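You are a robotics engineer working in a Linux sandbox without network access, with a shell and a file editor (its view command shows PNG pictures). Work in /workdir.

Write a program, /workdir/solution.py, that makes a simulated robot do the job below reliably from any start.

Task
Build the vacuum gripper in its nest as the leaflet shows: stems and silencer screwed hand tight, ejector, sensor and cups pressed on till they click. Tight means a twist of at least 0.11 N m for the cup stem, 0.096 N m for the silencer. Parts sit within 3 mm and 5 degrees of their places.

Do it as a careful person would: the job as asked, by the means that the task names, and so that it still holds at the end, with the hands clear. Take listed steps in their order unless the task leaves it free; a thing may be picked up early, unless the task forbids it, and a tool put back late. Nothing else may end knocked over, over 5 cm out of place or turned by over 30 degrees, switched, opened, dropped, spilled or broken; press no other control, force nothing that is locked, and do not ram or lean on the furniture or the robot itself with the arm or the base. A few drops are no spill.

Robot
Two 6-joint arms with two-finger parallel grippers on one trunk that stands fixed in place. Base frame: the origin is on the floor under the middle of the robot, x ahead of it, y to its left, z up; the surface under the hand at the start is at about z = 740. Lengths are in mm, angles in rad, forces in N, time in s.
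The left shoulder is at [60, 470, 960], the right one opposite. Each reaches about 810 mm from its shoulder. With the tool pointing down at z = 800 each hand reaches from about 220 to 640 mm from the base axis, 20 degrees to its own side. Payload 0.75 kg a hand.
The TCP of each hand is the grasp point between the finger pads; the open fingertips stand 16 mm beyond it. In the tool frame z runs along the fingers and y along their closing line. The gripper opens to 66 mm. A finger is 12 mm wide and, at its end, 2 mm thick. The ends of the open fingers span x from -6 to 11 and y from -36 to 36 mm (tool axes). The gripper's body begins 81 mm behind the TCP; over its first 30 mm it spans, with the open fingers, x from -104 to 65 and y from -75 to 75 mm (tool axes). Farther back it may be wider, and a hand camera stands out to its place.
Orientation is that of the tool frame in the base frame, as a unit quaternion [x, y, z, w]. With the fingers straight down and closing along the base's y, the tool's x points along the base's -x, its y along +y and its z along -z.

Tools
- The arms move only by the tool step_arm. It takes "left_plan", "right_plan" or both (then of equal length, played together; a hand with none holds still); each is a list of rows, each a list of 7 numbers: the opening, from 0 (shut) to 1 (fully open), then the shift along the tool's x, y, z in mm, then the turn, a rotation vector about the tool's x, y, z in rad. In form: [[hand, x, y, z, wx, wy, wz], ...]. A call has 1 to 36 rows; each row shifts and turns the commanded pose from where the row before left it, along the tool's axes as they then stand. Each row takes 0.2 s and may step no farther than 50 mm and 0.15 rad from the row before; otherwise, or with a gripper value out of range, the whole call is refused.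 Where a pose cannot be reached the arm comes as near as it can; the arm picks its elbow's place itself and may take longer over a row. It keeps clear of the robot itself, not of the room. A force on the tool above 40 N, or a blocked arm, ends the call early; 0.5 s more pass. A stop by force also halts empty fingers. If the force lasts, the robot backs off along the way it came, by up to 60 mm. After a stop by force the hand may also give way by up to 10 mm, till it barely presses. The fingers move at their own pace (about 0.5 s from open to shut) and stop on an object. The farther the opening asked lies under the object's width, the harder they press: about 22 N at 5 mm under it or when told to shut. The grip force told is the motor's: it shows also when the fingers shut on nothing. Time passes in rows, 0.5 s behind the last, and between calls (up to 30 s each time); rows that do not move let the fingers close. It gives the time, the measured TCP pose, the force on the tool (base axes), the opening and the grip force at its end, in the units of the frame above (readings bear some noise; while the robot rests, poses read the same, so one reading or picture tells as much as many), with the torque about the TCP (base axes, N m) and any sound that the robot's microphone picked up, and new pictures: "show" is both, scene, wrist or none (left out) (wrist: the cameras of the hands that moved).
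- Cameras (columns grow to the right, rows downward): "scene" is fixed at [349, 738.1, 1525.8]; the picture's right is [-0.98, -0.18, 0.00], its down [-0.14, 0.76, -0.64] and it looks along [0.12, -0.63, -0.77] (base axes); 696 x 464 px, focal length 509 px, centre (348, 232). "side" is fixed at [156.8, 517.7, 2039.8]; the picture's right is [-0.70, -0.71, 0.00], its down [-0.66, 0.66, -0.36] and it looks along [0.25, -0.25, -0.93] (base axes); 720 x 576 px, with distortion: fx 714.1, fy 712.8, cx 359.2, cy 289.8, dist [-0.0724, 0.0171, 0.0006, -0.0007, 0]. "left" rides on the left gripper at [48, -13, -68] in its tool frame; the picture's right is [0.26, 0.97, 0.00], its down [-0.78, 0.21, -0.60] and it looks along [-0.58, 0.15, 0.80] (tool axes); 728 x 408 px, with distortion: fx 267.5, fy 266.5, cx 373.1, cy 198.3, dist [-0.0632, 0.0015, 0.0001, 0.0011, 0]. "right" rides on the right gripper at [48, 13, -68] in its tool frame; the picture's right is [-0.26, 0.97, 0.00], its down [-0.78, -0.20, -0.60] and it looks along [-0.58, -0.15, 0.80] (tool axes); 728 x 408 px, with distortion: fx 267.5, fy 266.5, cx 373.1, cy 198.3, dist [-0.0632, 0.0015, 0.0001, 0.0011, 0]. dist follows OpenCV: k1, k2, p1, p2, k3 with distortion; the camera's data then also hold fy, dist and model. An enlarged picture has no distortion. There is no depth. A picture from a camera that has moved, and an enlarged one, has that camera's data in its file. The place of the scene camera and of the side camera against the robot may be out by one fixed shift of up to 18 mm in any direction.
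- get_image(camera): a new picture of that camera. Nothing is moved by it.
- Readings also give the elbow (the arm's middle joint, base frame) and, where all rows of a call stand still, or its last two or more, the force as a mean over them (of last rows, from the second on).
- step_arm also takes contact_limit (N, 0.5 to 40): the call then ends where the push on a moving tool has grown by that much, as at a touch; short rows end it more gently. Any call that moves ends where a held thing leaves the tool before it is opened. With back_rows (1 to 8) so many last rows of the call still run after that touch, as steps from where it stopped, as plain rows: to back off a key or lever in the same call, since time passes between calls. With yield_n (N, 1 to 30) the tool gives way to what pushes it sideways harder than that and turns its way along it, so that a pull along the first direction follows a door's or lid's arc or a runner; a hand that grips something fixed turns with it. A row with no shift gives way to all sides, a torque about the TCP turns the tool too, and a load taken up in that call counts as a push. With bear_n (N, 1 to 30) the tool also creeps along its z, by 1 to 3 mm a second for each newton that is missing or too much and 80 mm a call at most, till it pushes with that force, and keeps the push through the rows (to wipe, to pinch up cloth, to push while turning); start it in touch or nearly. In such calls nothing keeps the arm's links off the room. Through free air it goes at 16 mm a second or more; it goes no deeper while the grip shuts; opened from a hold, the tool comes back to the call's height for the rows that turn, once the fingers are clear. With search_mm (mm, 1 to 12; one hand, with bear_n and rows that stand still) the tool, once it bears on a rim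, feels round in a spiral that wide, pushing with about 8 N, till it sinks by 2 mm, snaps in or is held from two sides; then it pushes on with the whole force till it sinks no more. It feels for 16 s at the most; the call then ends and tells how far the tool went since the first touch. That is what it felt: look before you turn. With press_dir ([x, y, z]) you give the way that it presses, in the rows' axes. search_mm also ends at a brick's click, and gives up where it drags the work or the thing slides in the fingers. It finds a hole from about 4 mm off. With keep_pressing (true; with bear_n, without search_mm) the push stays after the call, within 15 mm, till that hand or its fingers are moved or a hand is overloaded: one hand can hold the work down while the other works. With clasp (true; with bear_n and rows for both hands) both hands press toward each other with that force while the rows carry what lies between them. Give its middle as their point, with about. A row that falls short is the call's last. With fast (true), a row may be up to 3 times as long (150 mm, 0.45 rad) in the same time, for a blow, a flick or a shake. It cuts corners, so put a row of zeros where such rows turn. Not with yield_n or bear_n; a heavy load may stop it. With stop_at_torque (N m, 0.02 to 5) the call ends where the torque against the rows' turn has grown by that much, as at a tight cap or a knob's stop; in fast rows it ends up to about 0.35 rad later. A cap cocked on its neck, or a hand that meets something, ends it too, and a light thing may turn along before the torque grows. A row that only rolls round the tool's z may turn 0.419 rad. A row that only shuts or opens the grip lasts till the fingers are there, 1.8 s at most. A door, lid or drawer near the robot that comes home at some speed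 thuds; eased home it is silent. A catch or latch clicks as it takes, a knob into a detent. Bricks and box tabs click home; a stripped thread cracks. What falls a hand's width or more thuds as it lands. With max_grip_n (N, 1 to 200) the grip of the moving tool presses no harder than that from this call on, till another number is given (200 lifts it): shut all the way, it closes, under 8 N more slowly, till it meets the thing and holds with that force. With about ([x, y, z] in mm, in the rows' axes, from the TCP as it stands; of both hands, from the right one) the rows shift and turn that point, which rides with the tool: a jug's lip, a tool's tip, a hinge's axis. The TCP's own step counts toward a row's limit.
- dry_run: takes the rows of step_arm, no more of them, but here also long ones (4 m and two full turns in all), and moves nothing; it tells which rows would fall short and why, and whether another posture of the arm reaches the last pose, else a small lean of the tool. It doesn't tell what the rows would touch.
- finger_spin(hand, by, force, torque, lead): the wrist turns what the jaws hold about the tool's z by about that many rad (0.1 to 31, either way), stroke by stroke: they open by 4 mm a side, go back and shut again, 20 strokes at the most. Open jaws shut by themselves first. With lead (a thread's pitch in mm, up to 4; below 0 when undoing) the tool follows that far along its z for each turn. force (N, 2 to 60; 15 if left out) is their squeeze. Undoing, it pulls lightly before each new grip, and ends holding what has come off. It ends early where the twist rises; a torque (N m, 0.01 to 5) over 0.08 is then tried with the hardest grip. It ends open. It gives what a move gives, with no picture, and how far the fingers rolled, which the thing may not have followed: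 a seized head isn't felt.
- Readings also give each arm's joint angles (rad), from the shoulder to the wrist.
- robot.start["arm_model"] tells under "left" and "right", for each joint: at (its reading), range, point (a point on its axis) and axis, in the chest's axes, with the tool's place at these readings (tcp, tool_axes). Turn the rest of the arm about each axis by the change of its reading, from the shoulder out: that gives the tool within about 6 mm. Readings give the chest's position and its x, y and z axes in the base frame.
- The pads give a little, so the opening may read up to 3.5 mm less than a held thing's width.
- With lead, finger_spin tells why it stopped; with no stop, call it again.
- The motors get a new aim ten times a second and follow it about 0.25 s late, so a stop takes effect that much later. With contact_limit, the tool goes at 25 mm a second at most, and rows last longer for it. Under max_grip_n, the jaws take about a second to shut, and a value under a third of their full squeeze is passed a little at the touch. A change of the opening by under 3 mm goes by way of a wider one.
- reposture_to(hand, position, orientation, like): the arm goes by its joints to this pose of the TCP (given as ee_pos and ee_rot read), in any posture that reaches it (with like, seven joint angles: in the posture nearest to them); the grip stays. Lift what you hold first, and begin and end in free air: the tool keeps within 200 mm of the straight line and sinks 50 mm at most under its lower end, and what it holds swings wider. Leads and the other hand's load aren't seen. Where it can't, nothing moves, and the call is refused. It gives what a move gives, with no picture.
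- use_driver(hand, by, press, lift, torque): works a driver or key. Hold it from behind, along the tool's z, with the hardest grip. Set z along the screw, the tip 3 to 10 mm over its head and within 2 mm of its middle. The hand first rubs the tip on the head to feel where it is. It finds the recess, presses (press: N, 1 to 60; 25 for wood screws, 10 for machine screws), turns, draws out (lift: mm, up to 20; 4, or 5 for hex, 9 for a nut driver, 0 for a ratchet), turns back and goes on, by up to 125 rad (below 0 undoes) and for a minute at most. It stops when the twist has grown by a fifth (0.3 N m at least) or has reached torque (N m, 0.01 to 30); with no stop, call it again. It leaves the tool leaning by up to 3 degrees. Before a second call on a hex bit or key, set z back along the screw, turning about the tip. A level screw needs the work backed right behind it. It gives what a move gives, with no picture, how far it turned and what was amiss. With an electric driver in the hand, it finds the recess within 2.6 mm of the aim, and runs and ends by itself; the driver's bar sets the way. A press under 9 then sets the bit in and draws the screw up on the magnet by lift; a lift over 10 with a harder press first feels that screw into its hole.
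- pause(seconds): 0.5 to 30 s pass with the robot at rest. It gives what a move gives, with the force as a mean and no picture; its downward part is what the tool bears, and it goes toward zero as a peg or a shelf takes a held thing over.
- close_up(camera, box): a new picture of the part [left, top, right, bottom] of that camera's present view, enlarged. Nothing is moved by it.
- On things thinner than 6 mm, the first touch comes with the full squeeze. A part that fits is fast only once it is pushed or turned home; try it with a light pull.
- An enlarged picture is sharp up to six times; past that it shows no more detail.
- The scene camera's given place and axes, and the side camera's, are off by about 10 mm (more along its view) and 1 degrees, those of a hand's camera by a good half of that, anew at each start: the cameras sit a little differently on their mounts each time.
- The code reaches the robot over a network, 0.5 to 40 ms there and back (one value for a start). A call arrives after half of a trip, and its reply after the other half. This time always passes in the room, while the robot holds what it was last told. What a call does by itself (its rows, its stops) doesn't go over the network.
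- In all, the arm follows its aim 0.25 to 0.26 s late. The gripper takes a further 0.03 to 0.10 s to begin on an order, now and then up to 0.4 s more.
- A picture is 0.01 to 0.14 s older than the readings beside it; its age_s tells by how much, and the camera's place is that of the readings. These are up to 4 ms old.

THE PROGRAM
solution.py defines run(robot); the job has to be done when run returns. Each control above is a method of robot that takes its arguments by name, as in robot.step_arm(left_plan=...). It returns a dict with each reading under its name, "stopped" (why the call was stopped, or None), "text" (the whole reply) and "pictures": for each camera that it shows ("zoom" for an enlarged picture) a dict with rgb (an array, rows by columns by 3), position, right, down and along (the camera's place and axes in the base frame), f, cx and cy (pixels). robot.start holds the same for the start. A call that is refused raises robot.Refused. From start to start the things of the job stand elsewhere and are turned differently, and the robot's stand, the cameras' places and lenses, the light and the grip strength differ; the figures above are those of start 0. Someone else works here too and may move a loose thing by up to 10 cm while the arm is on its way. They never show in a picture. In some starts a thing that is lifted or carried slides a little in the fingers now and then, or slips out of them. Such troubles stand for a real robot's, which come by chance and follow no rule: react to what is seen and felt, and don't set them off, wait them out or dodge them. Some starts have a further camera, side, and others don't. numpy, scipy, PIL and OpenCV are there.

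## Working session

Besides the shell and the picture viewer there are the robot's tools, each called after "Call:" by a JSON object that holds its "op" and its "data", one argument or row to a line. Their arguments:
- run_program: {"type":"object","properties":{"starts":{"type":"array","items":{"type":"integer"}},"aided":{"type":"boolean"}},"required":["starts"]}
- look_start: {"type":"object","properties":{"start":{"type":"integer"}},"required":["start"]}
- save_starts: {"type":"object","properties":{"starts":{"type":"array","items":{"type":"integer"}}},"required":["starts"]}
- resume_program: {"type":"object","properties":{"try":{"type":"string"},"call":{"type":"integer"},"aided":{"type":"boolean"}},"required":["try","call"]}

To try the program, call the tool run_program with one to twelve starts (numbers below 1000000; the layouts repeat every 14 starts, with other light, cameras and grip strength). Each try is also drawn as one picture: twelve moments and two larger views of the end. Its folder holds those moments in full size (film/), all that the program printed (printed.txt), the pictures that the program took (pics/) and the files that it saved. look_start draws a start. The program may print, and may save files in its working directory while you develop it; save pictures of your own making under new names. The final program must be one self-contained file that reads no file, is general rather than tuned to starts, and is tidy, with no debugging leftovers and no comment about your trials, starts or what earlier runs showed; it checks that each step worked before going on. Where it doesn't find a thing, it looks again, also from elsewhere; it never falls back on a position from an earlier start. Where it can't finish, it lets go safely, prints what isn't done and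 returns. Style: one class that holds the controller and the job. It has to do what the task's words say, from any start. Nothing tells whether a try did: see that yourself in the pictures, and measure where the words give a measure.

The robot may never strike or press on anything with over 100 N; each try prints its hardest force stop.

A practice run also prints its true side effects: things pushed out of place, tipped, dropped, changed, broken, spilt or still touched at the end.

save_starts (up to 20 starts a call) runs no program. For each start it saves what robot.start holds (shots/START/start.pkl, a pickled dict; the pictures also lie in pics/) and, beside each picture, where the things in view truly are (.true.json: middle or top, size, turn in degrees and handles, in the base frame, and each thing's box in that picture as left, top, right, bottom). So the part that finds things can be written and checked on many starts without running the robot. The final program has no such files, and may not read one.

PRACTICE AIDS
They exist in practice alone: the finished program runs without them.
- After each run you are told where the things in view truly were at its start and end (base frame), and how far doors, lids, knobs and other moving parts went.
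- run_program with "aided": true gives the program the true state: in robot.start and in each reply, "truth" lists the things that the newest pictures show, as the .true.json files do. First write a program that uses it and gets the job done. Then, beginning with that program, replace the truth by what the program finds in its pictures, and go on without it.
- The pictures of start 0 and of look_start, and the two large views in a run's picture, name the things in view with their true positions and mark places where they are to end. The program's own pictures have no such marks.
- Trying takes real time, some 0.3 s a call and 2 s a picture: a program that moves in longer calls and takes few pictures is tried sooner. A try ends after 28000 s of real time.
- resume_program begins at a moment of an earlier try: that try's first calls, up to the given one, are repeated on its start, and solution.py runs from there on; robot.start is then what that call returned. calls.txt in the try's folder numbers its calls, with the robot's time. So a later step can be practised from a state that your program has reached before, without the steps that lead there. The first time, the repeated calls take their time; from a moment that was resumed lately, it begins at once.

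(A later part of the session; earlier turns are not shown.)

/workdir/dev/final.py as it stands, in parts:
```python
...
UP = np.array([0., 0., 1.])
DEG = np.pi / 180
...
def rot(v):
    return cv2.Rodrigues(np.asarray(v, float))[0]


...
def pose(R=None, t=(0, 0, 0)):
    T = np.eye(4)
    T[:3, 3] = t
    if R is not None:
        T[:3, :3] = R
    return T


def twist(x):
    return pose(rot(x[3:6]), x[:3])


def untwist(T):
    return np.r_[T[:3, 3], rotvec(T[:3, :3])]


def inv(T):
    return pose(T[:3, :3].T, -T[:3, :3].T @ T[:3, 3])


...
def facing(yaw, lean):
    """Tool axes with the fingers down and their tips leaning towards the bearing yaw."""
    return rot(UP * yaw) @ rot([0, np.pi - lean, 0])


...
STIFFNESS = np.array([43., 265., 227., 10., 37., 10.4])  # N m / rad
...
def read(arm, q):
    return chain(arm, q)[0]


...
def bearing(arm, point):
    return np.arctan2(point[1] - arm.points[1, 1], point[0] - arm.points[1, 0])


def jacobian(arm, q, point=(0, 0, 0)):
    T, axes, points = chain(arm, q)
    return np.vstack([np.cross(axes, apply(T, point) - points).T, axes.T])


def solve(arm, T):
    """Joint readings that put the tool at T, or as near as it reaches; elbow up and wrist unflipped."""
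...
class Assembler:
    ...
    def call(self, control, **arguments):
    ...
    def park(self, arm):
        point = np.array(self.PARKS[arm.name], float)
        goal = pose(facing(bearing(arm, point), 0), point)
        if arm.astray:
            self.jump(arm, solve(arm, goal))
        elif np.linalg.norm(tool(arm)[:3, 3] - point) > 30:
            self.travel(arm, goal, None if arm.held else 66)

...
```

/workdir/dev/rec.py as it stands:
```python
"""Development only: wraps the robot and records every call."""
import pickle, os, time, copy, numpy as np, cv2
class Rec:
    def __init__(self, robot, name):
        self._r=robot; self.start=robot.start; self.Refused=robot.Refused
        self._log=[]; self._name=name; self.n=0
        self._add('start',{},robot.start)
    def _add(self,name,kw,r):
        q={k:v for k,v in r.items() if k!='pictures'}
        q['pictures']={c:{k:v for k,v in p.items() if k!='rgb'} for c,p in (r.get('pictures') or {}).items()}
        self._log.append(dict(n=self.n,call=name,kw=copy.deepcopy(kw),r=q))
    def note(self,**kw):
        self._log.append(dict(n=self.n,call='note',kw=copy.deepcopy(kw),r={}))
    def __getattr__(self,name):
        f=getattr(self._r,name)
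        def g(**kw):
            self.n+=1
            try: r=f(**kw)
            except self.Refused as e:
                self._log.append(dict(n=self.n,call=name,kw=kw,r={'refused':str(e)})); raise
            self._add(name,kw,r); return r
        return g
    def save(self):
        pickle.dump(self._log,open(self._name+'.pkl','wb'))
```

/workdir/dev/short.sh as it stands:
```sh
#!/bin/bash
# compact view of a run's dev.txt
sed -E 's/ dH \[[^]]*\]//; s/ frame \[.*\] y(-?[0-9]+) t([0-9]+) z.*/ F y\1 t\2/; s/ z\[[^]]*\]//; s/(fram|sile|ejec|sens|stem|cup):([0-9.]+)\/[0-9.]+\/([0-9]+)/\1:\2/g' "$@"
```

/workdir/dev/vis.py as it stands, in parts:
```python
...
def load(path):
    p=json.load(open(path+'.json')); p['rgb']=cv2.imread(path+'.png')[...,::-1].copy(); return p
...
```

```bash
cd /workdir; ls runs/027_start0; head -c 1500 runs/027_start0/calls.txt; python3 - <<'EOF'
import pickle
L=pickle.load(open('runs/026_start0/log.pkl','rb'))
for e in L:
    if 57<=e['n']<=58: print(e['call'],e['kw']); print(e['r']['text'][:1500])
EOF
```

```text
calls.txt
exp.txt
film
film.png
pics
printed.txt
solution.py
1 2.3 s reposture_to
2 3.7 s reposture_to
3 5.6 s reposture_to
4 7.1 s step_arm
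5 8.6 s step_arm
6 10.1 s step_arm
7 11.6 s step_arm
8 12.3 s reposture_to
9 13.8 s step_arm
10 14.5 s step_arm
11 15.2 s step_arm
12 15.9 s step_arm
13 16.6 s step_arm
14 17.4 s step_arm
15 18.1 s step_arm
16 18.8 s step_arm
17 19.5 s step_arm
18 20.2 s step_arm
19 20.9 s step_arm
20 21.6 s step_arm
21 22.3 s step_arm
22 23.8 s step_arm
23 24.5 s reposture_to
24 26.0 s step_arm
25 26.7 s step_arm
26 27.4 s step_arm
27 28.1 s step_arm
28 28.8 s step_arm
29 29.5 s step_arm
30 30.2 s step_arm
31 30.9 s step_arm
32 31.6 s step_arm
33 32.4 s step_arm
34 33.1 s step_arm
35 33.8 s step_arm
36 34.5 s step_arm
37 35.2 s step_arm
38 35.9 s step_arm
39 36.6 s step_arm
40 37.3 s step_arm
41 38.0 s step_arm
42 38.7 s step_arm
43 39.4 s step_arm
44 40.1 s step_arm
45 41.6 s step_arm
46 42.3 s reposture_to
47 43.8 s step_arm
48 48.3 s step_arm
49 49.9 s step_arm
50 50.6 s reposture_to
51 52.1 s step_arm
52 52.8 s step_arm
53 53.5 s step_arm
54 54.2 s step_arm
55 54.9 s step_arm
56 55.6 s step_arm
57 56.3 s step_arm
58 57.0 s step_arm
59 57.7 s step_arm
60 58.4 s step_arm
61 59.1 s step_arm
62 59.8 s step_arm
63 60.5 s step_arm
64 61.2 s step_arm
65 62.0 s step_arm
66 62.7 s step_arm
67 63.4 s step_arm
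68 64.1 s step_arm
69 64.8 s step_arm
70 65.5 s step_arm
71 66.2 s step_arm
72 67.7 s step_arm
73 68.4 s reposture_to
74 69.9 s step_arm
75 74.4 s step_arm
76 75.9 s step_arm
77 76.7 s reposture_to
78 78.2 s step_step_arm {'fast': False, 'left_plan': [[0.0, -2.4, -0.0, -3.3, 0.01, -0.0133, -0.0028]]}
time: 65.2
left_ee_pos: [528.0, 139.7, 842.2]
left_ee_rot: [0.274, 0.961, 0.003, 0.032]
left_ft_force: [6.9, -5.8, -0.7]
left_torque: [0.13, 0.14, -0.02]
left_gripper_width: 16.3
left_finger_force: 21.8
left_joint angles: [0.625, 0.874, 0.0, 0.915, -0.028, 1.297, 0.073]
left_elbow: [278.1, 312.9, 1107.1]
right_ee_pos: [321.8, -250.4, 964.4]
right_ee_rot: [-0.304, 0.952, 0.03, -0.007]
right_ft_force: [0.9, 1.1, -1.0]
right_torque: [0.06, -0.05, 0.0]
right_gripper_width: 65.9
right_finger_force: 0.1
right_joint angles: [0.661, -0.01, 0.0, 1.911, 0.063, 1.236, 0.023]
right_elbow: [103.9, -435.0, 1260.9]
left joints allow a turn about the tool's z of: [3.142, -2.967]
chest position: [0.0, -0.1, 960.0]
chest axes: [[1.0, 0.0, 0.0], [0.0, 1.0, 0.0], [0.0, 0.0, 1.0]]
step_arm {'fast': False, 'left_plan': [[0.0, 2.0, 2.1, 0.0, -0.0105, 0.0099, 0.0028]]}
time: 66.0
left_ee_pos: [526.1, 142.0, 840.8]
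left_ee_rot: [0.274, 0.961, 0.007, 0.025]
left_ft_force: [-2.9, 2.7, -2.1]
left_torque: [-0.19, -0.11, 0.04]
left_gripper_width: 16.3
left_finger_force: 21.9
left_joint angles: [0.625, 0.874, 0.0, 0.92, -0.031, 1.304, 0.075]
left_elbow: [278.1, 312.9, 1107.1]
right_ee_pos: [321.8, -250.4, 964.4]
right_ee_rot: [-0.304, 0.952, 0.03, -0.007]
right_ft_force: [1.8, 1.5, -1.6]
right_torque: [0.04, -0.05, 0.01]
right_gripper_width: 65.9
right_finger_force: 0.0
right_joint angles: [0.661, -0.01, 0.0, 1.911, 0.063, 1.236, 0.023]
right_elbow: [103.9, -435.0, 1260.9]
left joints allow a turn about the tool's z of: [3.142, -2.967]
chest position: [0.0, -0.1, 960.0]
chest axes: [[1.0, 0.0, 0.0], [0.0, 1.0, 0.0], [0.0, 0.0, 1.0]]
```

```bash
cd /workdir; cat > dev/e_drift.py <<'EOF'
import sys; sys.path.insert(0,'/workdir/dev')
from final import *
from rec import Rec
def f1(x): return '['+' '.join('%6.1f'%v for v in np.ravel(x))+']'
def f2(x): return '['+' '.join('%6.2f'%v for v in np.ravel(x))+']'
def go(robot):
    rb=Rec(robot,'log'); A=Assembler(rb); arm=A.left
    out=open('exp.txt','w')
    def say(*a): print(*a,file=out,flush=True)
    A.park(A.right); A.park(arm)
    p=np.array([524,150,880.]); G=pose(facing(bearing(arm,p),5*DEG),p); q0=solve(arm,G); say('q0',f2(q0))
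    S=Record(cmd=G)
    def show(name,r):
        J=jacobian(arm,arm.q); W=np.r_[np.array(r['left_ft_force'])/1000,r['left_torque']]
        tau=J.T@W; qc=solve(arm,S.cmd)
        say('%-10s'%name,'cmd',f1((qc-q0)*1e3),'q',f1((arm.q-q0)*1e3),'tau/K',f1(tau/STIFFNESS*1e3),'q-tau/K-cmd',f1((arm.q-tau/STIFFNESS-qc)*1e3))
    def rows(name,R,**k):
        R=[np.r_[np.round(r[:3],1),np.round(r[3:],4)] for r in R]
        for r in R: S.cmd=S.cmd@twist(r)
        A.call('step_arm',left_plan=[[1.,*map(float,r)] for r in R],**k)
        show(name,A.call('pause',seconds=1.5))
    def to(name,q): rows(name,[untwist(inv(S.cmd)@read(arm,q))])
    def sync(q=q0):
        S.cmd=read(arm,q)
        A.call('reposture_to',hand='left',position=S.cmd[:3,3].tolist(),orientation=Rotation.from_matrix(S.cmd[:3,:3]).as_quat().tolist(),like=np.insert(q,2,0).tolist())
        show('sync',A.call('pause',seconds=1.5))
    Z=np.zeros(6); E=np.eye(6)
    try:
        sync()
        for _ in range(3): show('pause',A.call('pause',seconds=1.5))
        for _ in range(4): rows('zero',[Z])
        for _ in range(4): sync()
        for k in range(6): rows('roll',[E[5]*.02*(-1)**k])
        for k in range(8): to('pitch',q0+E[4]*.01*(-1)**k)
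        for k in range(8): to('side',q0+E[3]*.01*(-1)**k)
        for k in range(8): sync(q0+E[4]*.01*(-1)**k)
        for k in range(8): rows('x .1',[E[0]*.1*(-1)**k])
    finally: rb.save()
EOF
```

```text
(no output)
```

Call:
{"op": "run_program", "data": {
  "starts": [0],
  "aided": true
}}

```text
start 0: the program ran to its end; ended at 140 s after 99 calls; force stops 0; side effects: none; picture: runs/028_start0/film.png
truly, at the start (base frame, mm): silencer middle [539.0, 382.0, 770.0], turned -95.0 degrees; ejector cartridge middle [544.0, 436.0, 764.0], turned -95.0 degrees; vacuum sensor middle [535.0, 329.0, 766.0], turned -95.0 degrees; cup stem middle [414.0, 479.0, 771.0], turned -101.0 degrees; cup stem middle [404.0, 432.0, 771.0], turned -101.0 degrees; cup stem middle [395.0, 385.0, 771.0], turned -101.0 degrees; cup stem middle [385.0, 337.0, 771.0], turned -101.0 degrees; suction cup middle [479.0, -10.0, 773.0], turned -76.0 degrees; suction cup middle [495.0, -74.0, 773.0], turned -76.0 degrees; suction cup middle [510.0, -138.0, 773.0], turned -76.0 degrees; suction cup middle [526.0, -202.0, 773.0], turned -76.0 degrees; cup holder middle [502.0, -106.0, 752.0], turned -76.0 degrees; gripper frame middle [524.0, 150.0, 771.0], turned -90.0 degrees; stem holder middle [399.0, 408.0, 749.0], turned -101.0 degrees; fittings holder middle [539.0, 382.0, 749.0], turned -95.0 degrees
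truly, at the end (base frame, mm): silencer middle [539.0, 382.0, 770.0], turned -95.0 degrees; ejector cartridge middle [544.0, 436.0, 764.0], turned -95.0 degrees; vacuum sensor middle [535.0, 329.0, 766.0], turned -95.0 degrees; cup stem middle [414.0, 479.0, 771.0], turned -101.0 degrees; cup stem middle [404.0, 432.0, 771.0], turned -101.0 degrees; cup stem middle [395.0, 385.0, 771.0], turned -101.0 degrees; cup stem middle [385.0, 337.0, 771.0], turned -101.0 degrees; suction cup middle [479.0, -10.0, 773.0], turned -76.0 degrees; suction cup middle [495.0, -74.0, 773.0], turned -76.0 degrees; suction cup middle [510.0, -138.0, 773.0], turned -76.0 degrees; suction cup middle [526.0, -202.0, 773.0], turned -76.0 degrees; gripper frame middle [524.0, 150.0, 771.0], turned -90.0 degrees; leaflet middle [768.0, 229.0, 873.0], turned -108.0 degrees; fittings holder middle [539.0, 382.0, 749.0], turned -95.0 degrees; cup holder middle [502.0, -106.0, 752.0], turned -76.0 degrees; stem holder middle [399.0, 408.0, 749.0], turned -101.0 degrees
```

```bash
cd /workdir; cat runs/028_start0/exp.txt
```

```text
q0 [  0.60   0.77   0.99  -0.00   1.30   0.00]
sync       cmd [   0.4   -0.0    0.1   -0.7   -0.1    1.1] q [   1.2    8.2   11.7   -3.1    1.1    2.9] tau/K [  -2.0    3.8   12.1    7.4   54.4    1.6] q-tau/K-cmd [   2.8    4.4   -0.5   -9.8  -53.2    0.2]
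pause      cmd [   0.4   -0.0    0.1   -0.7   -0.1    1.1] q [   1.2    8.5   11.2   -3.1    0.7    2.9] tau/K [ -13.9    3.4   10.3  -13.2   45.5    4.2] q-tau/K-cmd [  14.6    5.1    0.7   10.8  -44.6   -2.4]
pause      cmd [   0.4   -0.0    0.1   -0.7   -0.1    1.1] q [   1.2    9.3   10.0   -3.1    1.1    2.9] tau/K [ -18.6    2.8    9.1  -21.1   41.0    2.3] q-tau/K-cmd [  19.5    6.5    0.8   18.7  -39.7   -0.5]
pause      cmd [   0.4   -0.0    0.1   -0.7   -0.1    1.1] q [   1.2   10.9    7.7    0.4    0.4    2.8] tau/K [   2.2    3.3   12.1   -6.7   55.2   -2.5] q-tau/K-cmd [  -1.5    7.7   -4.5    7.8  -54.7    4.2]
zero       cmd [   0.4   -0.0    0.1   -0.7   -0.1    1.1] q [   1.0   11.9    5.7    0.4    1.0    2.8] tau/K [   4.9    3.0   10.5    2.3   47.0   -1.2] q-tau/K-cmd [  -4.3    8.9   -4.9   -1.3  -45.9    2.9]
zero       cmd [   0.4   -0.0    0.1   -0.7   -0.1    1.1] q [   0.9   12.2    5.5    0.4    0.8    2.7] tau/K [  -9.9    0.6    7.7  -21.4   39.5   -1.3] q-tau/K-cmd [  10.4   11.5   -2.3   22.4  -38.6    2.9]
zero       cmd [   0.4   -0.0    0.1   -0.7   -0.1    1.1] q [   1.0   12.2    5.4    0.4    2.8    2.8] tau/K [  -3.6    1.2    8.2  -12.8   40.6   -0.5] q-tau/K-cmd [   4.2   11.0   -2.9   13.9  -37.7    2.1]
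zero       cmd [   0.4   -0.0    0.1   -0.7   -0.1    1.1] q [   0.5   12.7    4.8    1.5    2.8    1.9] tau/K [   2.2    0.8    5.8   -5.2   29.2   -2.4] q-tau/K-cmd [  -2.1   12.0   -1.2    7.3  -26.3    3.1]
sync       cmd [   0.4   -0.0    0.1   -0.7   -0.1    1.1] q [   0.5   13.5    4.0    1.5    3.3    1.9] tau/K [   3.8   -0.2    4.5   -2.0   24.5   -5.1] q-tau/K-cmd [  -3.7   13.7   -0.6    4.2  -21.0    5.8]
sync       cmd [   0.4   -0.0    0.1   -0.7   -0.1    1.1] q [   0.1   13.8    3.8    2.6    3.1    1.6] tau/K [  11.5    1.6    5.4   14.8   24.4    1.7] q-tau/K-cmd [ -11.8   12.2   -1.7  -11.6  -21.2   -1.3]
sync       cmd [   0.4   -0.0    0.1   -0.7   -0.1    1.1] q [   0.2   14.6    3.0    2.6    2.9    1.6] tau/K [  -0.5   -0.6    4.4   -2.8   26.4    0.8] q-tau/K-cmd [   0.3   15.2   -1.6    6.1  -23.4   -0.3]
sync       cmd [   0.4   -0.0    0.1   -0.7   -0.1    1.1] q [   0.2   15.0    3.0    2.6    2.7    1.6] tau/K [  11.2    0.7    3.9   12.6   19.1    1.6] q-tau/K-cmd [ -11.4   14.3   -1.0   -9.4  -16.3   -1.1]
roll       cmd [   0.4    0.0    0.1   -0.7   -0.1  -18.9] q [   0.5   15.5    3.0   -1.1    2.7  -10.2] tau/K [  -1.8   -2.2   -0.0    4.3    6.9    0.5] q-tau/K-cmd [   1.9   17.6    2.9   -4.7   -4.1    8.2]
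roll       cmd [   0.4   -0.0    0.1   -0.7   -0.1    1.1] q [   0.2   16.2    8.4   -1.4   -3.2   -3.5] tau/K [  -6.4   -3.6   -7.5   -0.7  -28.1   -0.4] q-tau/K-cmd [   6.2   19.8   15.8   -0.0   24.9   -4.3]
roll       cmd [   0.4    0.0    0.1   -0.7   -0.1  -18.9] q [   0.2   15.8    9.8   -1.0   -4.6  -17.0] tau/K [   8.4   -3.1   -3.9    6.2   -8.5    1.4] q-tau/K-cmd [  -8.6   18.9   13.6   -6.5    4.0    0.4]
roll       cmd [   0.4   -0.0    0.1   -0.7   -0.1    1.1] q [  -0.1   16.0    9.3    0.7    1.7   -5.0] tau/K [  -8.0    2.3    9.0  -18.0   41.1   -0.3] q-tau/K-cmd [   7.4   13.7    0.1   19.4  -39.2   -5.9]
roll       cmd [   0.4    0.0    0.1   -0.7   -0.1  -18.9] q [   0.1   15.7    8.5    0.8    2.3  -21.4] tau/K [   0.8   -1.1    1.5    0.1   12.3   -2.8] q-tau/K-cmd [  -1.1   16.8    6.9    1.4   -9.9    0.3]
roll       cmd [   0.4   -0.0    0.1   -0.7   -0.1    1.1] q [   0.3   16.5    7.1    0.3    2.4   -5.8] tau/K [  -1.1    2.0    3.9    5.0   15.1    4.1] q-tau/K-cmd [   0.9   14.5    3.1   -4.1  -12.5  -11.1]
pitch      cmd [   0.4    0.0    0.2   -0.6    9.8    1.1] q [   0.3   16.5    8.8    0.9    8.4    0.6] tau/K [  -2.6    0.1    0.7   -3.8    4.0    0.9] q-tau/K-cmd [   2.5   16.4    7.9    5.4   -5.5   -1.5]
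pitch      cmd [   0.4    0.1    0.2   -0.7  -10.2    1.1] q [  -0.2   16.6    8.4    0.8  -10.1    0.2] tau/K [  -5.7   -3.9   -5.5   -4.8  -15.0    1.2] q-tau/K-cmd [   5.1   20.4   13.7    6.3   15.1   -2.1]
pitch      cmd [   0.4   -0.0    0.1   -0.6    9.9    1.1] q [   0.1   16.9    6.7    0.8   10.8    0.5] tau/K [   6.5    0.2    2.0   11.9   11.4    0.1] q-tau/K-cmd [  -6.9   16.7    4.5  -10.5  -10.4   -0.7]
pitch      cmd [   0.4    0.0    0.1   -0.7  -10.2    1.1] q [  -0.1   16.7    4.3    0.8   -6.3    0.2] tau/K [  10.4   -2.6   -3.0   18.0   -6.1    2.0] q-tau/K-cmd [ -11.0   19.3    7.2  -16.5   10.1   -2.9]
pitch      cmd [   0.4   -0.1    0.1   -0.6    9.9    1.1] q [  -0.4   17.5    9.9    0.7    6.1    0.4] tau/K [   3.0    3.5    4.8    3.1   12.2   -1.0] q-tau/K-cmd [  -3.8   14.0    5.0   -1.8  -16.1    0.2]
pitch      cmd [   0.4    0.0    0.1   -0.7  -10.1    1.1] q [  -0.3   17.1    4.4    0.7   -1.1    0.2] tau/K [  -2.3    0.7    3.5   -2.3   20.5   -2.7] q-tau/K-cmd [   1.6   16.4    0.8    3.7  -11.4    1.7]
pitch      cmd [   0.4   -0.1    0.1   -0.6   10.0    1.1] q [   0.2   16.8    5.2    0.4    9.1    0.6] tau/K [   4.1   -2.3   -4.6    5.5  -18.9    0.9] q-tau/K-cmd [  -4.3   19.2    9.7   -4.4   18.0   -1.4]
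pitch      cmd [   0.4   -0.0    0.1   -0.7  -10.1    1.1] q [  -0.1   17.2    4.5    0.6   -1.7    0.2] tau/K [  -5.1   -0.6    3.8   -6.0   25.8    3.8] q-tau/K-cmd [   4.6   17.8    0.6    7.2  -17.3   -4.7]
side       cmd [   0.4   -0.0    0.2    9.3   -0.2    1.1] q [  -0.2   17.5    5.4    3.7   -2.7   -0.8] tau/K [  -9.4   -0.4   -2.5  -21.1  -16.0    0.4] q-tau/K-cmd [   8.8   17.8    7.8   15.5   13.6   -2.3]
side       cmd [   0.4   -0.0    0.3  -10.6   -0.3    1.1] q [   0.1   17.5    8.2   -9.7    0.4   -0.2] tau/K [  -9.1    2.1    5.8   -7.2   22.6    1.5] q-tau/K-cmd [   8.8   15.4    2.1    8.0  -21.9   -2.8]
side       cmd [   0.4   -0.1    0.3    9.3   -0.2    1.1] q [   0.1   17.4    8.4    3.8   -1.5    0.0] tau/K [ -10.4   -1.2   -2.2  -21.1   -7.8    0.6] q-tau/K-cmd [  10.1   18.8   10.3   15.6    6.5   -1.6]
side       cmd [   0.4   -0.1    0.5  -10.6   -0.3    1.1] q [   0.1   17.3   10.1   -6.3   -2.6    0.2] tau/K [  -4.3   -0.2   -2.1    1.6  -10.7    0.5] q-tau/K-cmd [   4.0   17.6   11.7    2.7    8.4   -1.4]
side       cmd [   0.4   -0.3    0.5    9.3   -0.2    1.1] q [  -0.2   17.5   10.2    3.7   -1.0   -0.8] tau/K [   0.8   -1.4   -1.7   -5.4   -6.0   -1.3] q-tau/K-cmd [  -1.4   19.2   11.4   -0.2    5.3   -0.5]
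side       cmd [   0.4    0.2   -0.3  -10.6    0.1    1.1] q [  -0.5   17.2    9.4   -6.5   -0.8   -0.7] tau/K [  -3.1    2.2    5.7    8.5   22.4    6.4] q-tau/K-cmd [   2.2   14.9    4.0   -4.3  -23.3   -8.2]
side       cmd [   0.4    0.2   -0.1    9.3   -0.1    1.1] q [   0.1   16.8    6.7    2.8    3.9    0.4] tau/K [  -2.3    1.6    3.1  -13.2   12.1   -2.4] q-tau/K-cmd [   2.0   15.0    3.7    6.7   -8.1    1.7]
side       cmd [   0.4    0.1   -0.1  -10.6    0.1    1.1] q [   0.2   17.4    5.0   -8.2    4.5   -0.3] tau/K [  -2.2    4.8    6.9    5.9   20.8   -0.3] q-tau/K-cmd [   2.0   12.5   -1.8   -3.4  -16.4   -1.1]
sync       cmd [   0.4   -0.0    0.1   -0.7    9.9    1.1] q [  -0.1   16.9    7.2   -4.0    4.5   -0.1] tau/K [   8.0   -4.0   -6.5    5.9  -25.2   -2.1] q-tau/K-cmd [  -8.5   20.9   13.5   -9.2   19.8    0.9]
sync       cmd [   0.4   -0.0    0.1   -0.7  -10.1    1.1] q [   0.2   17.5    6.2   -2.3   -5.7   -0.1] tau/K [  -3.2   -1.3   -2.2    1.8   -5.7    1.3] q-tau/K-cmd [   3.0   18.7    8.3   -3.5   10.1   -2.5]
sync       cmd [   0.4   -0.0    0.1   -0.7    9.9    1.1] q [   0.2   17.2    6.8   -1.3    5.5   -0.2] tau/K [  -9.3   -1.8   -5.1  -13.0  -24.3    1.0] q-tau/K-cmd [   9.2   19.0   11.8   12.3   19.9   -2.3]
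sync       cmd [   0.4   -0.0    0.1   -0.7  -10.1    1.1] q [   0.1   17.5    6.3   -1.3   -3.2   -0.2] tau/K [  -1.6    1.9    6.5   -1.4   33.3    1.9] q-tau/K-cmd [   1.3   15.6   -0.3    0.7  -26.4   -3.3]
sync       cmd [   0.4   -0.0    0.1   -0.7    9.9    1.1] q [   0.3   17.4    6.1   -1.6    8.4   -0.1] tau/K [   5.4   -0.3   -2.6    8.7  -15.0    1.0] q-tau/K-cmd [  -5.5   17.7    8.5   -9.6   13.5   -2.2]
sync       cmd [   0.4   -0.0    0.1   -0.7  -10.1    1.1] q [  -0.4   17.5    6.2    0.7   -8.3   -0.6] tau/K [  -4.1   -2.8   -4.6   -9.3  -13.8   -3.9] q-tau/K-cmd [   3.3   20.4   10.7   10.7   15.6    2.2]
sync       cmd [   0.4   -0.0    0.1   -0.7    9.9    1.1] q [  -0.3   16.7   12.0    0.4    6.0   -0.5] tau/K [   6.1    0.9    1.8   11.5    5.0   -2.7] q-tau/K-cmd [  -6.8   15.9   10.1  -10.4   -8.8    1.0]
sync       cmd [   0.4   -0.0    0.1   -0.7  -10.1    1.1] q [  -0.9   17.5    1.7    0.8   -1.1   -0.8] tau/K [   9.1   -0.8    0.8   13.5   10.5   -0.9] q-tau/K-cmd [ -10.4   18.3    0.8  -12.0   -1.4   -1.0]
x .1       cmd [   0.4   -0.4    1.0   -0.7  -10.5    1.1] q [  -0.8   17.4    2.4    0.6   -2.7   -0.7] tau/K [  -5.7   -0.3    1.5   -6.0   12.4    1.1] q-tau/K-cmd [   4.6   18.1   -0.1    7.2   -4.6   -3.0]
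x .1       cmd [   0.4   -0.0    0.1   -0.7  -10.1    1.1] q [  -0.8   17.8    2.2    0.6   -3.0   -0.8] tau/K [   8.3   -1.3    0.1   13.7    6.6    1.0] q-tau/K-cmd [  -9.5   19.0    2.0  -12.4    0.5   -2.9]
x .1       cmd [   0.4   -0.4    1.0   -0.7  -10.5    1.1] q [  -0.8   18.2    1.8    0.6   -2.8   -0.8] tau/K [  -1.9   -1.0   -0.0   -5.3    5.5   -3.9] q-tau/K-cmd [   0.6   19.7    0.9    6.5    2.3    1.9]
x .1       cmd [   0.4   -0.0    0.1   -0.7  -10.1    1.1] q [  -0.9   18.5    1.6    0.5   -3.0   -0.8] tau/K [  -6.7   -0.4    0.5   -4.3    6.3    3.2] q-tau/K-cmd [   5.4   18.9    1.0    5.5    0.8   -5.1]
x .1       cmd [   0.4   -0.4    1.0   -0.7  -10.5    1.1] q [  -0.8   18.6    1.5    0.6   -3.1   -0.8] tau/K [   8.5   -0.5   -0.2   11.6    2.0   -3.8] q-tau/K-cmd [  -9.8   19.5    0.7  -10.3    5.4    1.9]
x .1       cmd [   0.4   -0.0    0.1   -0.7  -10.1    1.1] q [  -0.1   18.7    1.3    0.8   -3.2   -0.5] tau/K [  -2.5   -0.4    0.1   -6.0    3.6   -0.2] q-tau/K-cmd [   2.0   19.1    1.1    7.4    3.3   -1.5]
x .1       cmd [   0.4   -0.4    1.0   -0.7  -10.5    1.1] q [  -0.2   18.9    1.2    0.8   -3.5   -0.5] tau/K [  -2.8    0.3    1.7    0.3    9.4    1.2] q-tau/K-cmd [   2.2   19.1   -1.5    1.1   -2.3   -2.9]
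x .1       cmd [   0.4   -0.0    0.1   -0.7  -10.1    1.1] q [  -0.2   18.7    1.9    0.8   -4.5   -0.5] tau/K [  -3.8    0.3    1.0   -6.6    5.8   -0.1] q-tau/K-cmd [   3.2   18.5    0.8    8.0   -0.2   -1.6]
```

```bash
cd /workdir; cat > dev/e_drift.py <<'EOF'
import sys; sys.path.insert(0,'/workdir/dev')
from final import *
from rec import Rec
def f1(x): return '['+' '.join('%5.1f'%v for v in np.ravel(x))+']'
def go(robot):
    rb=Rec(robot,'log'); A=Assembler(rb); arm=A.left
    out=open('exp.txt','w')
    def say(*a): print(*a,file=out,flush=True)
    A.park(A.right); A.park(arm)
    p=np.array([524,150,880.]); G=pose(facing(bearing(arm,p),5*DEG),p); q0=solve(arm,G); b=bearing(arm,p)
    def sync(q=q0):
        T=read(arm,q)
        A.call('reposture_to',hand='left',position=T[:3,3].tolist(),orientation=Rotation.from_matrix(T[:3,:3]).as_quat().tolist(),like=np.insert(q,2,0).tolist())
    def series(name,R,n=8,**k):
        F=[];Q=[]
        for j in range(n):
            r=A.call('step_arm',left_plan=[[1.,*map(float,np.array(r)*(-1)**j)] for r in R],**k)
            F.append(rot(-UP*b)@r['left_ft_force']); Q.append(arm.q-q0)
        F=np.array(F);Q=np.array(Q)*1e3
        say('%-16s'%name,'Fr',f1(F[:,0]),'elbow',f1(Q[:,2]),'pitch',f1(Q[:,4]))
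    Z=np.zeros(6); E=np.eye(6)
    try:
        sync(); A.call('pause',seconds=20)
        series('zero',[Z])
        for a in (.0005,.001,.002,.004,.008,.016,.1): series('roll %g'%a,[E[5]*a])
        for a in (.001,.002,.004): series('roll 5x%g'%a,[E[5]*a]*5)
        series('roll .1 + 2 zero',[E[5]*.1,Z,Z])
        series('roll .1 contact',[E[5]*.1],contact_limit=39)
        series('roll .1 fast',[E[5]*.1],fast=True)
        for a in (.2,.3,.5,1,2): series('y %g'%a,[E[1]*a])
        series('y 10x.2',[E[1]*.2]*10)
    finally: rb.save()
EOF
```

```text
(no output)
```

Call:
{"op": "run_program", "data": {
  "starts": [0]
}}

```text
start 0: the program ran to its end; ended at 177 s after 164 calls; force stops 0; side effects: none; picture: runs/029_start0/film.png
truly, at the start (base frame, mm): silencer middle [539.0, 382.0, 770.0], turned -95.0 degrees; ejector cartridge middle [544.0, 436.0, 764.0], turned -95.0 degrees; vacuum sensor middle [535.0, 329.0, 766.0], turned -95.0 degrees; cup stem middle [414.0, 479.0, 771.0], turned -101.0 degrees; cup stem middle [404.0, 432.0, 771.0], turned -101.0 degrees; cup stem middle [395.0, 385.0, 771.0], turned -101.0 degrees; cup stem middle [385.0, 337.0, 771.0], turned -101.0 degrees; suction cup middle [479.0, -10.0, 773.0], turned -76.0 degrees; suction cup middle [495.0, -74.0, 773.0], turned -76.0 degrees; suction cup middle [510.0, -138.0, 773.0], turned -76.0 degrees; suction cup middle [526.0, -202.0, 773.0], turned -76.0 degrees; cup holder middle [502.0, -106.0, 752.0], turned -76.0 degrees; gripper frame middle [524.0, 150.0, 771.0], turned -90.0 degrees; stem holder middle [399.0, 408.0, 749.0], turned -101.0 degrees; fittings holder middle [539.0, 382.0, 749.0], turned -95.0 degrees
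truly, at the end (base frame, mm): silencer middle [539.0, 382.0, 770.0], turned -95.0 degrees; ejector cartridge middle [544.0, 436.0, 764.0], turned -95.0 degrees; vacuum sensor middle [535.0, 329.0, 766.0], turned -95.0 degrees; cup stem middle [414.0, 479.0, 771.0], turned -101.0 degrees; cup stem middle [404.0, 432.0, 771.0], turned -101.0 degrees; cup stem middle [395.0, 385.0, 771.0], turned -101.0 degrees; cup stem middle [385.0, 337.0, 771.0], turned -101.0 degrees; suction cup middle [479.0, -10.0, 773.0], turned -76.0 degrees; suction cup middle [495.0, -74.0, 773.0], turned -76.0 degrees; suction cup middle [510.0, -138.0, 773.0], turned -76.0 degrees; suction cup middle [526.0, -202.0, 773.0], turned -76.0 degrees; gripper frame middle [524.0, 150.0, 771.0], turned -90.0 degrees; leaflet middle [768.0, 229.0, 873.0], turned -108.0 degrees; fittings holder middle [539.0, 382.0, 749.0], turned -95.0 degrees; cup holder middle [502.0, -106.0, 752.0], turned -76.0 degrees; stem holder middle [399.0, 408.0, 749.0], turned -101.0 degrees
```

```bash
cd /workdir; cat runs/029_start0/exp.txt
```

```text
zero             Fr [ -3.4  -3.0  -4.3  -4.4  -4.1  -3.7  -4.2  -3.9] elbow [  8.6   8.6   8.6   8.6   8.7   8.7   8.5   8.6] pitch [ -2.4  -2.4  -2.5  -2.5  -2.6  -2.6  -2.7  -2.8]
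roll 0.0005      Fr [ -3.3  -2.5  -2.5  -2.9  -1.5  -3.2  -2.4  -2.0] elbow [  8.6   8.6   8.6   8.6   8.6   8.2   8.4   8.4] pitch [ -2.8  -2.9  -2.9  -2.9  -3.0  -2.6  -2.6  -2.6]
roll 0.001       Fr [ -2.2  -2.3  -2.2  -2.5  -1.9   2.7   2.3   2.3] elbow [  8.4   8.4   8.4   8.4   8.4   8.4   8.6   8.8] pitch [ -2.6  -2.7  -2.7  -2.8  -2.8  -2.9  -2.8  -2.7]
roll 0.002       Fr [  1.1   2.0   1.7   2.0   0.9   0.4   0.7   1.3] elbow [  8.6   8.6   9.0   9.0   9.0   9.0   9.4   9.8] pitch [ -2.9  -2.9  -2.8  -2.9  -2.9  -3.0  -3.3  -3.2]
roll 0.004       Fr [  1.3   0.5  -1.6  -1.5  -2.9 -10.3  -9.7  -9.2] elbow [  9.6   9.6   9.6   9.6   9.6   9.8   9.6   9.1] pitch [ -2.8  -2.9  -2.9  -2.9  -2.9  -2.8  -2.9  -2.5]
roll 0.008       Fr [  3.2   2.8   3.5   6.9   6.6   3.1   1.9   2.4] elbow [  8.6   8.6   8.6  11.4  12.6  12.4  12.6  13.5] pitch [ -3.2  -3.2  -3.3  -4.9  -5.8  -5.4  -5.3  -6.1]
roll 0.016       Fr [  2.0   2.8   2.5  -4.8  -4.9   2.1   1.9   1.6] elbow [ 13.5  13.5  13.5  13.5  13.5  13.5  13.5  13.5] pitch [ -6.1  -6.1  -6.1  -6.1  -6.1  -6.1  -6.1  -6.1]
roll 0.1         Fr [ -7.7   3.8  -0.5  -3.8  -3.1  -3.2 -11.3  -9.0] elbow [  5.9   2.4   4.7   7.0   6.7   8.8   2.1   1.9] pitch [  3.0   2.6   0.7  -0.6  -0.1  -0.1   8.9   8.3]
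roll 5x0.001     Fr [  5.0   4.4   3.5   3.1   2.4   2.2   2.1   0.9] elbow [  4.2   4.6   4.7   6.0   6.2   6.4   6.4   6.4] pitch [  1.4   1.3   1.2   0.4   0.4   0.4   0.8   0.7]
roll 5x0.002     Fr [ -3.3   3.6   2.7   7.5  -4.9  -5.6   2.7  -4.4] elbow [  7.6   8.2   8.2   9.8  11.9  11.7  11.5  11.5] pitch [  0.4  -0.7  -0.8  -2.9  -4.5  -4.6  -4.6  -4.6]
roll 5x0.004     Fr [  1.9  -4.6   1.8   3.1  -4.6  -5.4  -6.1  -6.9] elbow [ 10.7  11.8  10.6  11.4  11.6  10.5  12.5  11.9] pitch [ -4.3  -5.1  -4.5  -4.7  -5.1  -4.4  -3.8  -0.5]
roll .1 + 2 zero Fr [  7.9  -6.9   0.4  -3.7  -7.6   6.6  -4.7   6.1] elbow [ 11.9   3.0   5.8   6.0   5.2   8.7   8.6   4.2] pitch [ -4.9   7.9  -3.8  -1.7   4.6  -4.4   0.4   1.1]
roll .1 contact  Fr [ -4.0   0.6 -11.2  -6.0   7.5  -8.8   0.5  -5.0] elbow [  6.9   4.5   4.2   6.6   8.5   6.1   8.2   8.4] pitch [  2.0   4.3   5.9   5.9  -5.4   4.0  -3.1   0.8]
roll .1 fast     Fr [  0.0  -3.4  -4.8  -3.3  -2.9  -2.7   6.1  -5.6] elbow [  6.9   8.0   7.5   7.5  -0.6  -0.5   4.8   8.5] pitch [  1.3   0.6   1.6   1.8  10.8   5.5   2.0   4.1]
y 0.2            Fr [ -5.1  -3.6  -4.4  -4.6  -3.4  -4.1  -3.1  -3.1] elbow [  7.4   7.3   7.1   7.1   6.9   6.7   6.7   6.5] pitch [  4.8   4.7   4.5   4.6   4.5   4.5   4.5   4.3]
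y 0.3            Fr [ -3.6  -3.2  -3.1  -1.4  -2.0  -2.0  -2.6  -2.6] elbow [  6.5   5.7   5.3   5.3   5.5   5.5   5.5   5.5] pitch [  4.3   5.1   4.9   4.9   4.5   4.5   4.5   4.5]
y 0.5            Fr [ -2.3  -2.0  -1.5  -0.9  -1.9  -2.3  -1.7  -1.8] elbow [  5.4   5.4   5.4   5.4   5.3   5.1   5.1   5.1] pitch [  4.6   4.6   4.6   4.6   4.4   4.3   4.3   4.4]
y 1              Fr [ -2.1  -1.2  -4.8  -6.2  -5.8  -5.8  -5.9  -4.7] elbow [  5.1   4.6   5.2   4.4   2.8   2.8   2.6   2.6] pitch [  4.4   4.8   4.5   4.6   6.4   6.4   6.4   6.4]
y 2              Fr [ -6.1  -4.2   2.0  -3.8  -4.9  -4.6  -4.9   3.3] elbow [  2.6   2.2   2.4   2.3   2.0   1.9   1.9   1.3] pitch [  6.4   6.2   6.3   6.2   5.8   5.8   5.8   6.1]
y 10x.2          Fr [  0.8   3.1   4.2   2.4  -4.7   2.1   1.8   2.2] elbow [  2.0   2.1   3.0   3.0   3.1   2.9   2.9   3.3] pitch [  5.7   5.6   4.6   4.6   4.6   4.6   4.5   4.8]
```

```bash
cd /workdir; nproc; cat > /tmp/tq.py <<'EOF'
import sys,pickle,numpy as np
from scipy.spatial.transform import Rotation as Ro
for run in sys.argv[1:]:
    L=pickle.load(open(f'runs/{run}/log.pkl','rb')); cur=[]
    def flush():
        global cur
        if len(cur)>5:
            print(run,'n',cur[0][0],'lean %.0f'%cur[0][3],'grip',cur[-1][4]); c=cur[-26:]
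            print('  base z',' '.join('%3d'%round(x[1]*100) for x in c)); print('  tool z',' '.join('%3d'%round(x[2]*100) for x in c))
        cur=[]
    for e in L:
        r=e['r']
        if e['call']!='step_arm' or 'left_plan' not in e['kw']: flush(); continue
        P=np.array(e['kw']['left_plan'])
        if P[-1,0]==0 and P[:,6].sum()>.15:
            z=Ro.from_quat(r['left_ee_rot']).as_matrix()[:,2]; T=np.array(r['left_torque'])
            cur.append((e['n'],T[2],T@z/z[2],np.degrees(np.arccos(-z[2])),r['left_finger_force']))
    flush()
EOF
python3 /tmp/tq.py 025_start0 026_start0 026_start7; python3 - <<'EOF'
import pickle
for k in range(14):
    s=pickle.load(open(f'/workdir/shots/{k}/start.pkl','rb')); print(k,[x for x in s if 'grip' in x or 'finger' in x][:0],end='')
print(list(s)); 
EOF
```

```text
2
025_start0 n 55 lean 3 grip 22.5
  base z  -1  -2  -1  -2   6   5   1   6   3   6   1   3  14  20
  tool z   0  -1   0  -1   6   5   2   5   2   6   2   2  13  20
025_start0 n 234 lean 25 grip 21.7
  base z   3   5   6   3   8  10   3   3   7   6   4   1   6  -1   4   0  17  14  23  14  25  14  26  13  19  17
  tool z  -5  -4  -4  -6  -2   1  -5  -7   0  -2   6  -6  -4  -6  -4  -5  14  11  19  10  20   5  20   4  15  10
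025_start0 n 328 lean 2 grip 22.1
  base z   9   7   5   5  -1   2   5  -1   3   5   7   3  23  20
  tool z   8   6   5   5  -1   2   5  -1   2   6   6   3  23  20
025_start0 n 427 lean 4 grip 22.3
  base z  12  -6   2  -2  -1  -2  10   2   3  -1   7   2   1  19  42
  tool z  11  -5   2  -2  -2  -2  10   2   3  -1   6   2   0  19  43
025_start0 n 522 lean 3 grip 22.3
  base z  -2   4   5   0   4   2   6   1  -4   4   8   5   6  17  37
  tool z  -2   3   4  -1   3   1   6   1  -4   3   8   4   6  16  37
026_start0 n 70 lean 3 grip 21.9
  base z  12   8   1   2   0   4   1   0   1   2   5   3  11  16  17
  tool z  12   8   0   2  -1   3   0   0   1   1   6   2  11  15  18
026_start0 n 255 lean 25 grip 22.0
  base z   6   7   7   9   0  10   9  20   6  18   5  24  11  18   7  19  11  19   8  17  12  22  15  19   9  21
  tool z  -1   1   0   2  -2   3   6  11   2  10  -2  15   4  12   1  11   5  11   3  10   8  13   8  11   2  15
026_start7 n 71 lean 20 grip 33.7
  base z   6   6   0   4   9   2   2   6   7   8   5   0   1   1   6   4   8  16  17
  tool z   1  -4  -3  -8   2  -1  -3   4   6  -2  -3  -6  -8  -7   2   2  -1  11  12
026_start7 n 344 lean 45 grip 33.7
  base z   2   5   0   5   5   3   6   5   0   5   0   3   8   6   6   6   1   4  10   7   1   3   5  12  31  33
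  tool z -17 -15 -11   0  -4 -15 -17  -7  -9 -10  -9 -13  -9   5   4 -10 -13  -9  -9  -6 -19 -16   3  -8   5  11
0 []1 []2 []3 []4 []5 []6 []7 []8 []9 []10 []11 []12 []13 []['stopped', 'text', 'time', 'left_ee_pos', 'left_ee_rot', 'left_ft_force', 'left_torque', 'left_gripper_width', 'left_finger_force', 'left_joint angles', 'left_elbow', 'right_ee_pos', 'right_ee_rot', 'right_ft_force', 'right_torque', 'right_gripper_width', 'right_finger_force', 'right_joint angles', 'right_elbow', 'chest position', 'chest axes', 'pictures', 'arm_model']
```

```bash
cd /workdir; dev/short.sh runs/026_start0/dev.txt | cut -c1-200 | sed -n 7,48p; grep -n -B3 -A8 '^#4[0-9] ' runs/026_start0/moves.txt | sed -n 1,12p | cut -c1-170; ls runs/026_start0/o00[3-9]*
```

```text
#34 t39 CHECKPOINT silencer [0. 0.] real 55
#40 t46  identify left silencer [531.0 377.5 778.0] stem:0.22 sile:0.73 [532.3 377.4 758.9] [539, 382, 770] y-95 t0
#40 t46  take left lean 0 turn -40
#49 t57  taken w 16.5 sile:0.72 sile:0.69 [-0.8 0.6 -10.1 0.5 0.5 53.3] [-0.4 -0.5 -1.7] [541, 382, 814] y-95 t0
#49 t57 CHECKPOINT held real 81
#49 t57  engage lean 0 [-100.0 0.0 100.0]
#53 t61   mouth fram:1.00 sile:0.77 fram:0.74 tip [-2.7 -3.1 16.3] tilt [-0.5 -0.6] dF [0.2 0.0 0.0] ft 0.7 [522, 147, 829] y-80 t0
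#56 t64   mouth sile:0.71 fram:0.66 tip [0.6 0.8 5.3] tilt [-0.4 -0.7] dF [-0.4 -0.4 0.7] ft 0.6 [525, 150, 818] y-80 t0
#60 t67   aim 1.82 in 4
#61 t67   mouth sile:0.71 fram:0.65 tip [-0.1 -2.4 0.9] tilt [-0.5 0.1] dF [0.5 0.6 -0.2] ft 0.6 [524, 148, 814] y-80 t0
#65 t71   aim 2.24 in 4
#66 t71   mouth sile:0.68 fram:0.62 tip [0.9 -0.1 2.2] tilt [-0.5 -0.6] dF [-0.2 0.0 -0.5] ft 0.6 [525, 150, 814] y-80 t1
#67 t72   aim 0.50 in 1
#69 t74   mouth sile:0.73 fram:0.64 tip [-0.2 -0.2 -3.0] tilt [-0.6 -0.1] dF [0.0 0.3 0.5] ft 0.7 [524, 150, 810] y-80 t0
#92 t140   screw 4.31 turns 12 8 1 2 0 4 1 0 1 2 5 3 11 16 17
#99 t148   height 0.27 fram:1.00 fram:0.65 sile:0.75 [524, 150, 806] y-81 t0 F y-91 t0
#101 t152 CHECKPOINT ejector [ 0. 43.] real 221
#105 t156  identify left ejector [535.9 430.0 778.0] ejec:0.87 [537.3 431.2 758.5] [544, 436, 764] y-95 t0
#105 t156  take left lean 0 turn -40
#114 t166  taken w 20.6 ejec:0.85 ejec:0.87 [0.6 -0.6 0.9 -0.1 -0.1 -0.2] [-0.1 -0.2 -1.5] [544, 435, 818] y-95 t0
#114 t166 CHECKPOINT held real 242
#114 t166  engage lean 0 [-100.0 -52.0 -4.0]
#118 t170   mouth fram:0.99 ejec:0.86 fram:0.69 tip [-2.3 -2.9 18.0] tilt [-0.3 -0.2] dF [0.2 -0.5 0.8] ft 0.3 [523, 190, 831] y-135 t0
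#121 t173   mouth ejec:0.86 fram:0.71 tip [0.7 0.9 4.5] tilt [-0.3 -0.1] dF [-0.8 -0.8 0.1] ft 0.3 [525, 192, 818] y-135 t0
#125 t177   aim 1.61 in 4
#126 t177   mouth ejec:0.86 fram:0.66 tip [-1.0 -0.7 3.2] tilt [0.2 -0.2] dF [-0.6 1.5 0.1] ft 0.2 [523, 192, 816] y-135 t0
#130 t180   aim 1.82 in 4
#131 t180   mouth ejec:0.85 fram:0.69 tip [0.7 -0.1 3.9] tilt [-0.3 -0.5] dF [1.3 -0.5 0.1] ft 0.3 [525, 192, 817] y-135 t0
#135 t184   aim 0.58 in 4
#137 t185   mouth ejec:0.85 fram:0.69 tip [0.1 0.2 -3.1] tilt [0.2 -0.1] dF [-0.5 0.0 -0.3] ft 0.4 [524, 193, 810] y-135 t0
#141 t190    !! step_arm snap None
#141 t190   press True 4 [-0.6 0.5 -11.2] [5.2, -2.0, 12.7]
#148 t197   height -0.75 fram:0.98 fram:0.70 ejec:0.79 [524, 193, 800] y-134 t0 F y-90 t0
#150 t202 CHECKPOINT sensor [  0. -43.] real 300
#154 t206  identify left sensor [528.7 320.3 778.0] sens:0.79 [526.9 323.1 758.4] [535, 328, 765] y-95 t0
#154 t206  take left lean 0 turn -16
#166 t219  taken w 16.6 sens:0.68 sens:0.87 [0.7 -0.4 0.8 -0.3 -0.6 0.2] [0.2 -0.5 -1.5] [536, 327, 820] y-95 t1
#166 t219 CHECKPOINT held real 322
#166 t219  engage lean 0 [-100.0 0.0 100.0]
#170 t222   mouth fram:0.97 sens:0.83 fram:0.82 tip [-2.2 -2.7 18.3] tilt [-0.4 0.1] dF [0.9 -1.0 1.2] ft 0.0 [521, 104, 830] y-96 t0
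#173 t225   mouth sens:0.85 fram:0.76 tip [0.2 -0.7 5.2] tilt [0.2 -0.2] dF [-0.7 0.2 -0.9] ft 0.2 [524, 106, 818] y-96 t1
#177 t229   aim 0.93 in 4
24-#36 travel park 11 want [-214.9 -781.5 859.3 -18.5 533.5 37.5] miss [0.9 -3.2 0.5 -3.2 -1.4 2.8] tcp [0.3 -0.2 0.9]
25-#37 jump left 0.8s lag [3.6 2.4 9.5 -1.7 -2.0 1.9] moved [-0.2 -0.1 -0.1 0.0 0.8 -0.1] trim [2.1 -3.2 1.6 -2.1 -3.0 4.2] fr [1.0 1.0 1.0 1.0 1.0 1.0]
26-#38 travel visit 7 want [-197.0 539.1 -691.3 10.1 150.3 -39.7] miss [-1.8 -0.4 3.6 -2.2 -2.7 2.0] tcp [-0.2 1.3 -0.9]
27:#41 jump left 1.7s lag [1.9 3.2 18.2 -6.1 -5.9 6.0] moved [-0.1 1.6 -3.4 -0.0 2.4 -0.1] trim [-0.7 -2.0 4.4 -3.2 -4.2 4.2] fr [1.0 1.0 1.0 1.0 1.0 1.0]
28:#42 travel take 11 want [72.4 247.4 41.5 2.2 -289.8 -667.6] miss [3.5 1.4 -3.2 1.5 1.4 -1.3] tcp [0.2 -2.0 0.2]
29:#44 move take 2 want [-2.2 22.6 15.3 -1.5 -37.5 2.6] miss [-1.2 0.5 -0.4 -0.9 1.6 -1.1] tcp [-0.1 0.8 -0.1]
30:#45 move take 4 want [1.2 50.8 13.1 0.9 -65.6 1.1] miss [-2.0 -0.1 1.2 1.0 -1.1 2.2] tcp [-0.0 0.8 -0.3]
31:#46 creep settle 1 want [0.0 7.7 0.0 3.3 -7.9 0.0] miss [0.6 -0.3 0.6 -3.5 -2.4 0.4] tcp [0.4 0.2 -0.0]
32:#47 grip take 3 want [0.0 0.0 0.0 0.0 0.0 0.0] miss [-0.3 0.8 -1.1 2.9 -3.5 -2.0] tcp [0.9 -0.5 -0.1]
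33:#48 rise take 8 want [0.5 -97.2 -31.0 -0.3 128.4 1.3] miss [-0.2 0.8 -4.6 0.3 3.4 -1.6] tcp [0.7 -0.1 0.8]
34-#50 jump left 1.2s lag [-1.2 36.7 11.1 -2.6 -1.1 -3.6] moved [-0.0 -0.5 0.7 0.1 -3.0 -0.0] trim [0.3 1.2 -3.0 -3.4 0.3 0.3] fr [1.0 1.0 1.0 1.0 0.9 0.9]
35-#51 travel engage 12 want [426.7 268.0 -556.0 -10.5 286.8 696.1] miss [7.2 2.3 0.6 -1.1 -1.8 4.2] tcp [-2.3 -3.1 -1.5]
runs/026_start0/o0034_calib.jpg
runs/026_start0/o0034_calib1.jpg
runs/026_start0/o0034_calib2.jpg
runs/026_start0/o0034_calib3.jpg
runs/026_start0/o0040_id.jpg
runs/026_start0/o0049_take.jpg
runs/026_start0/o0049_take1.jpg
runs/026_start0/o0053_mouth.jpg
runs/026_start0/o0053_mouth1.jpg
runs/026_start0/o0056_mouth.jpg
runs/026_start0/o0061_mouth.jpg
runs/026_start0/o0066_mouth.jpg
runs/026_start0/o0069_mouth.jpg
runs/026_start0/o0099_height.jpg
runs/026_start0/o0099_height1.jpg
```

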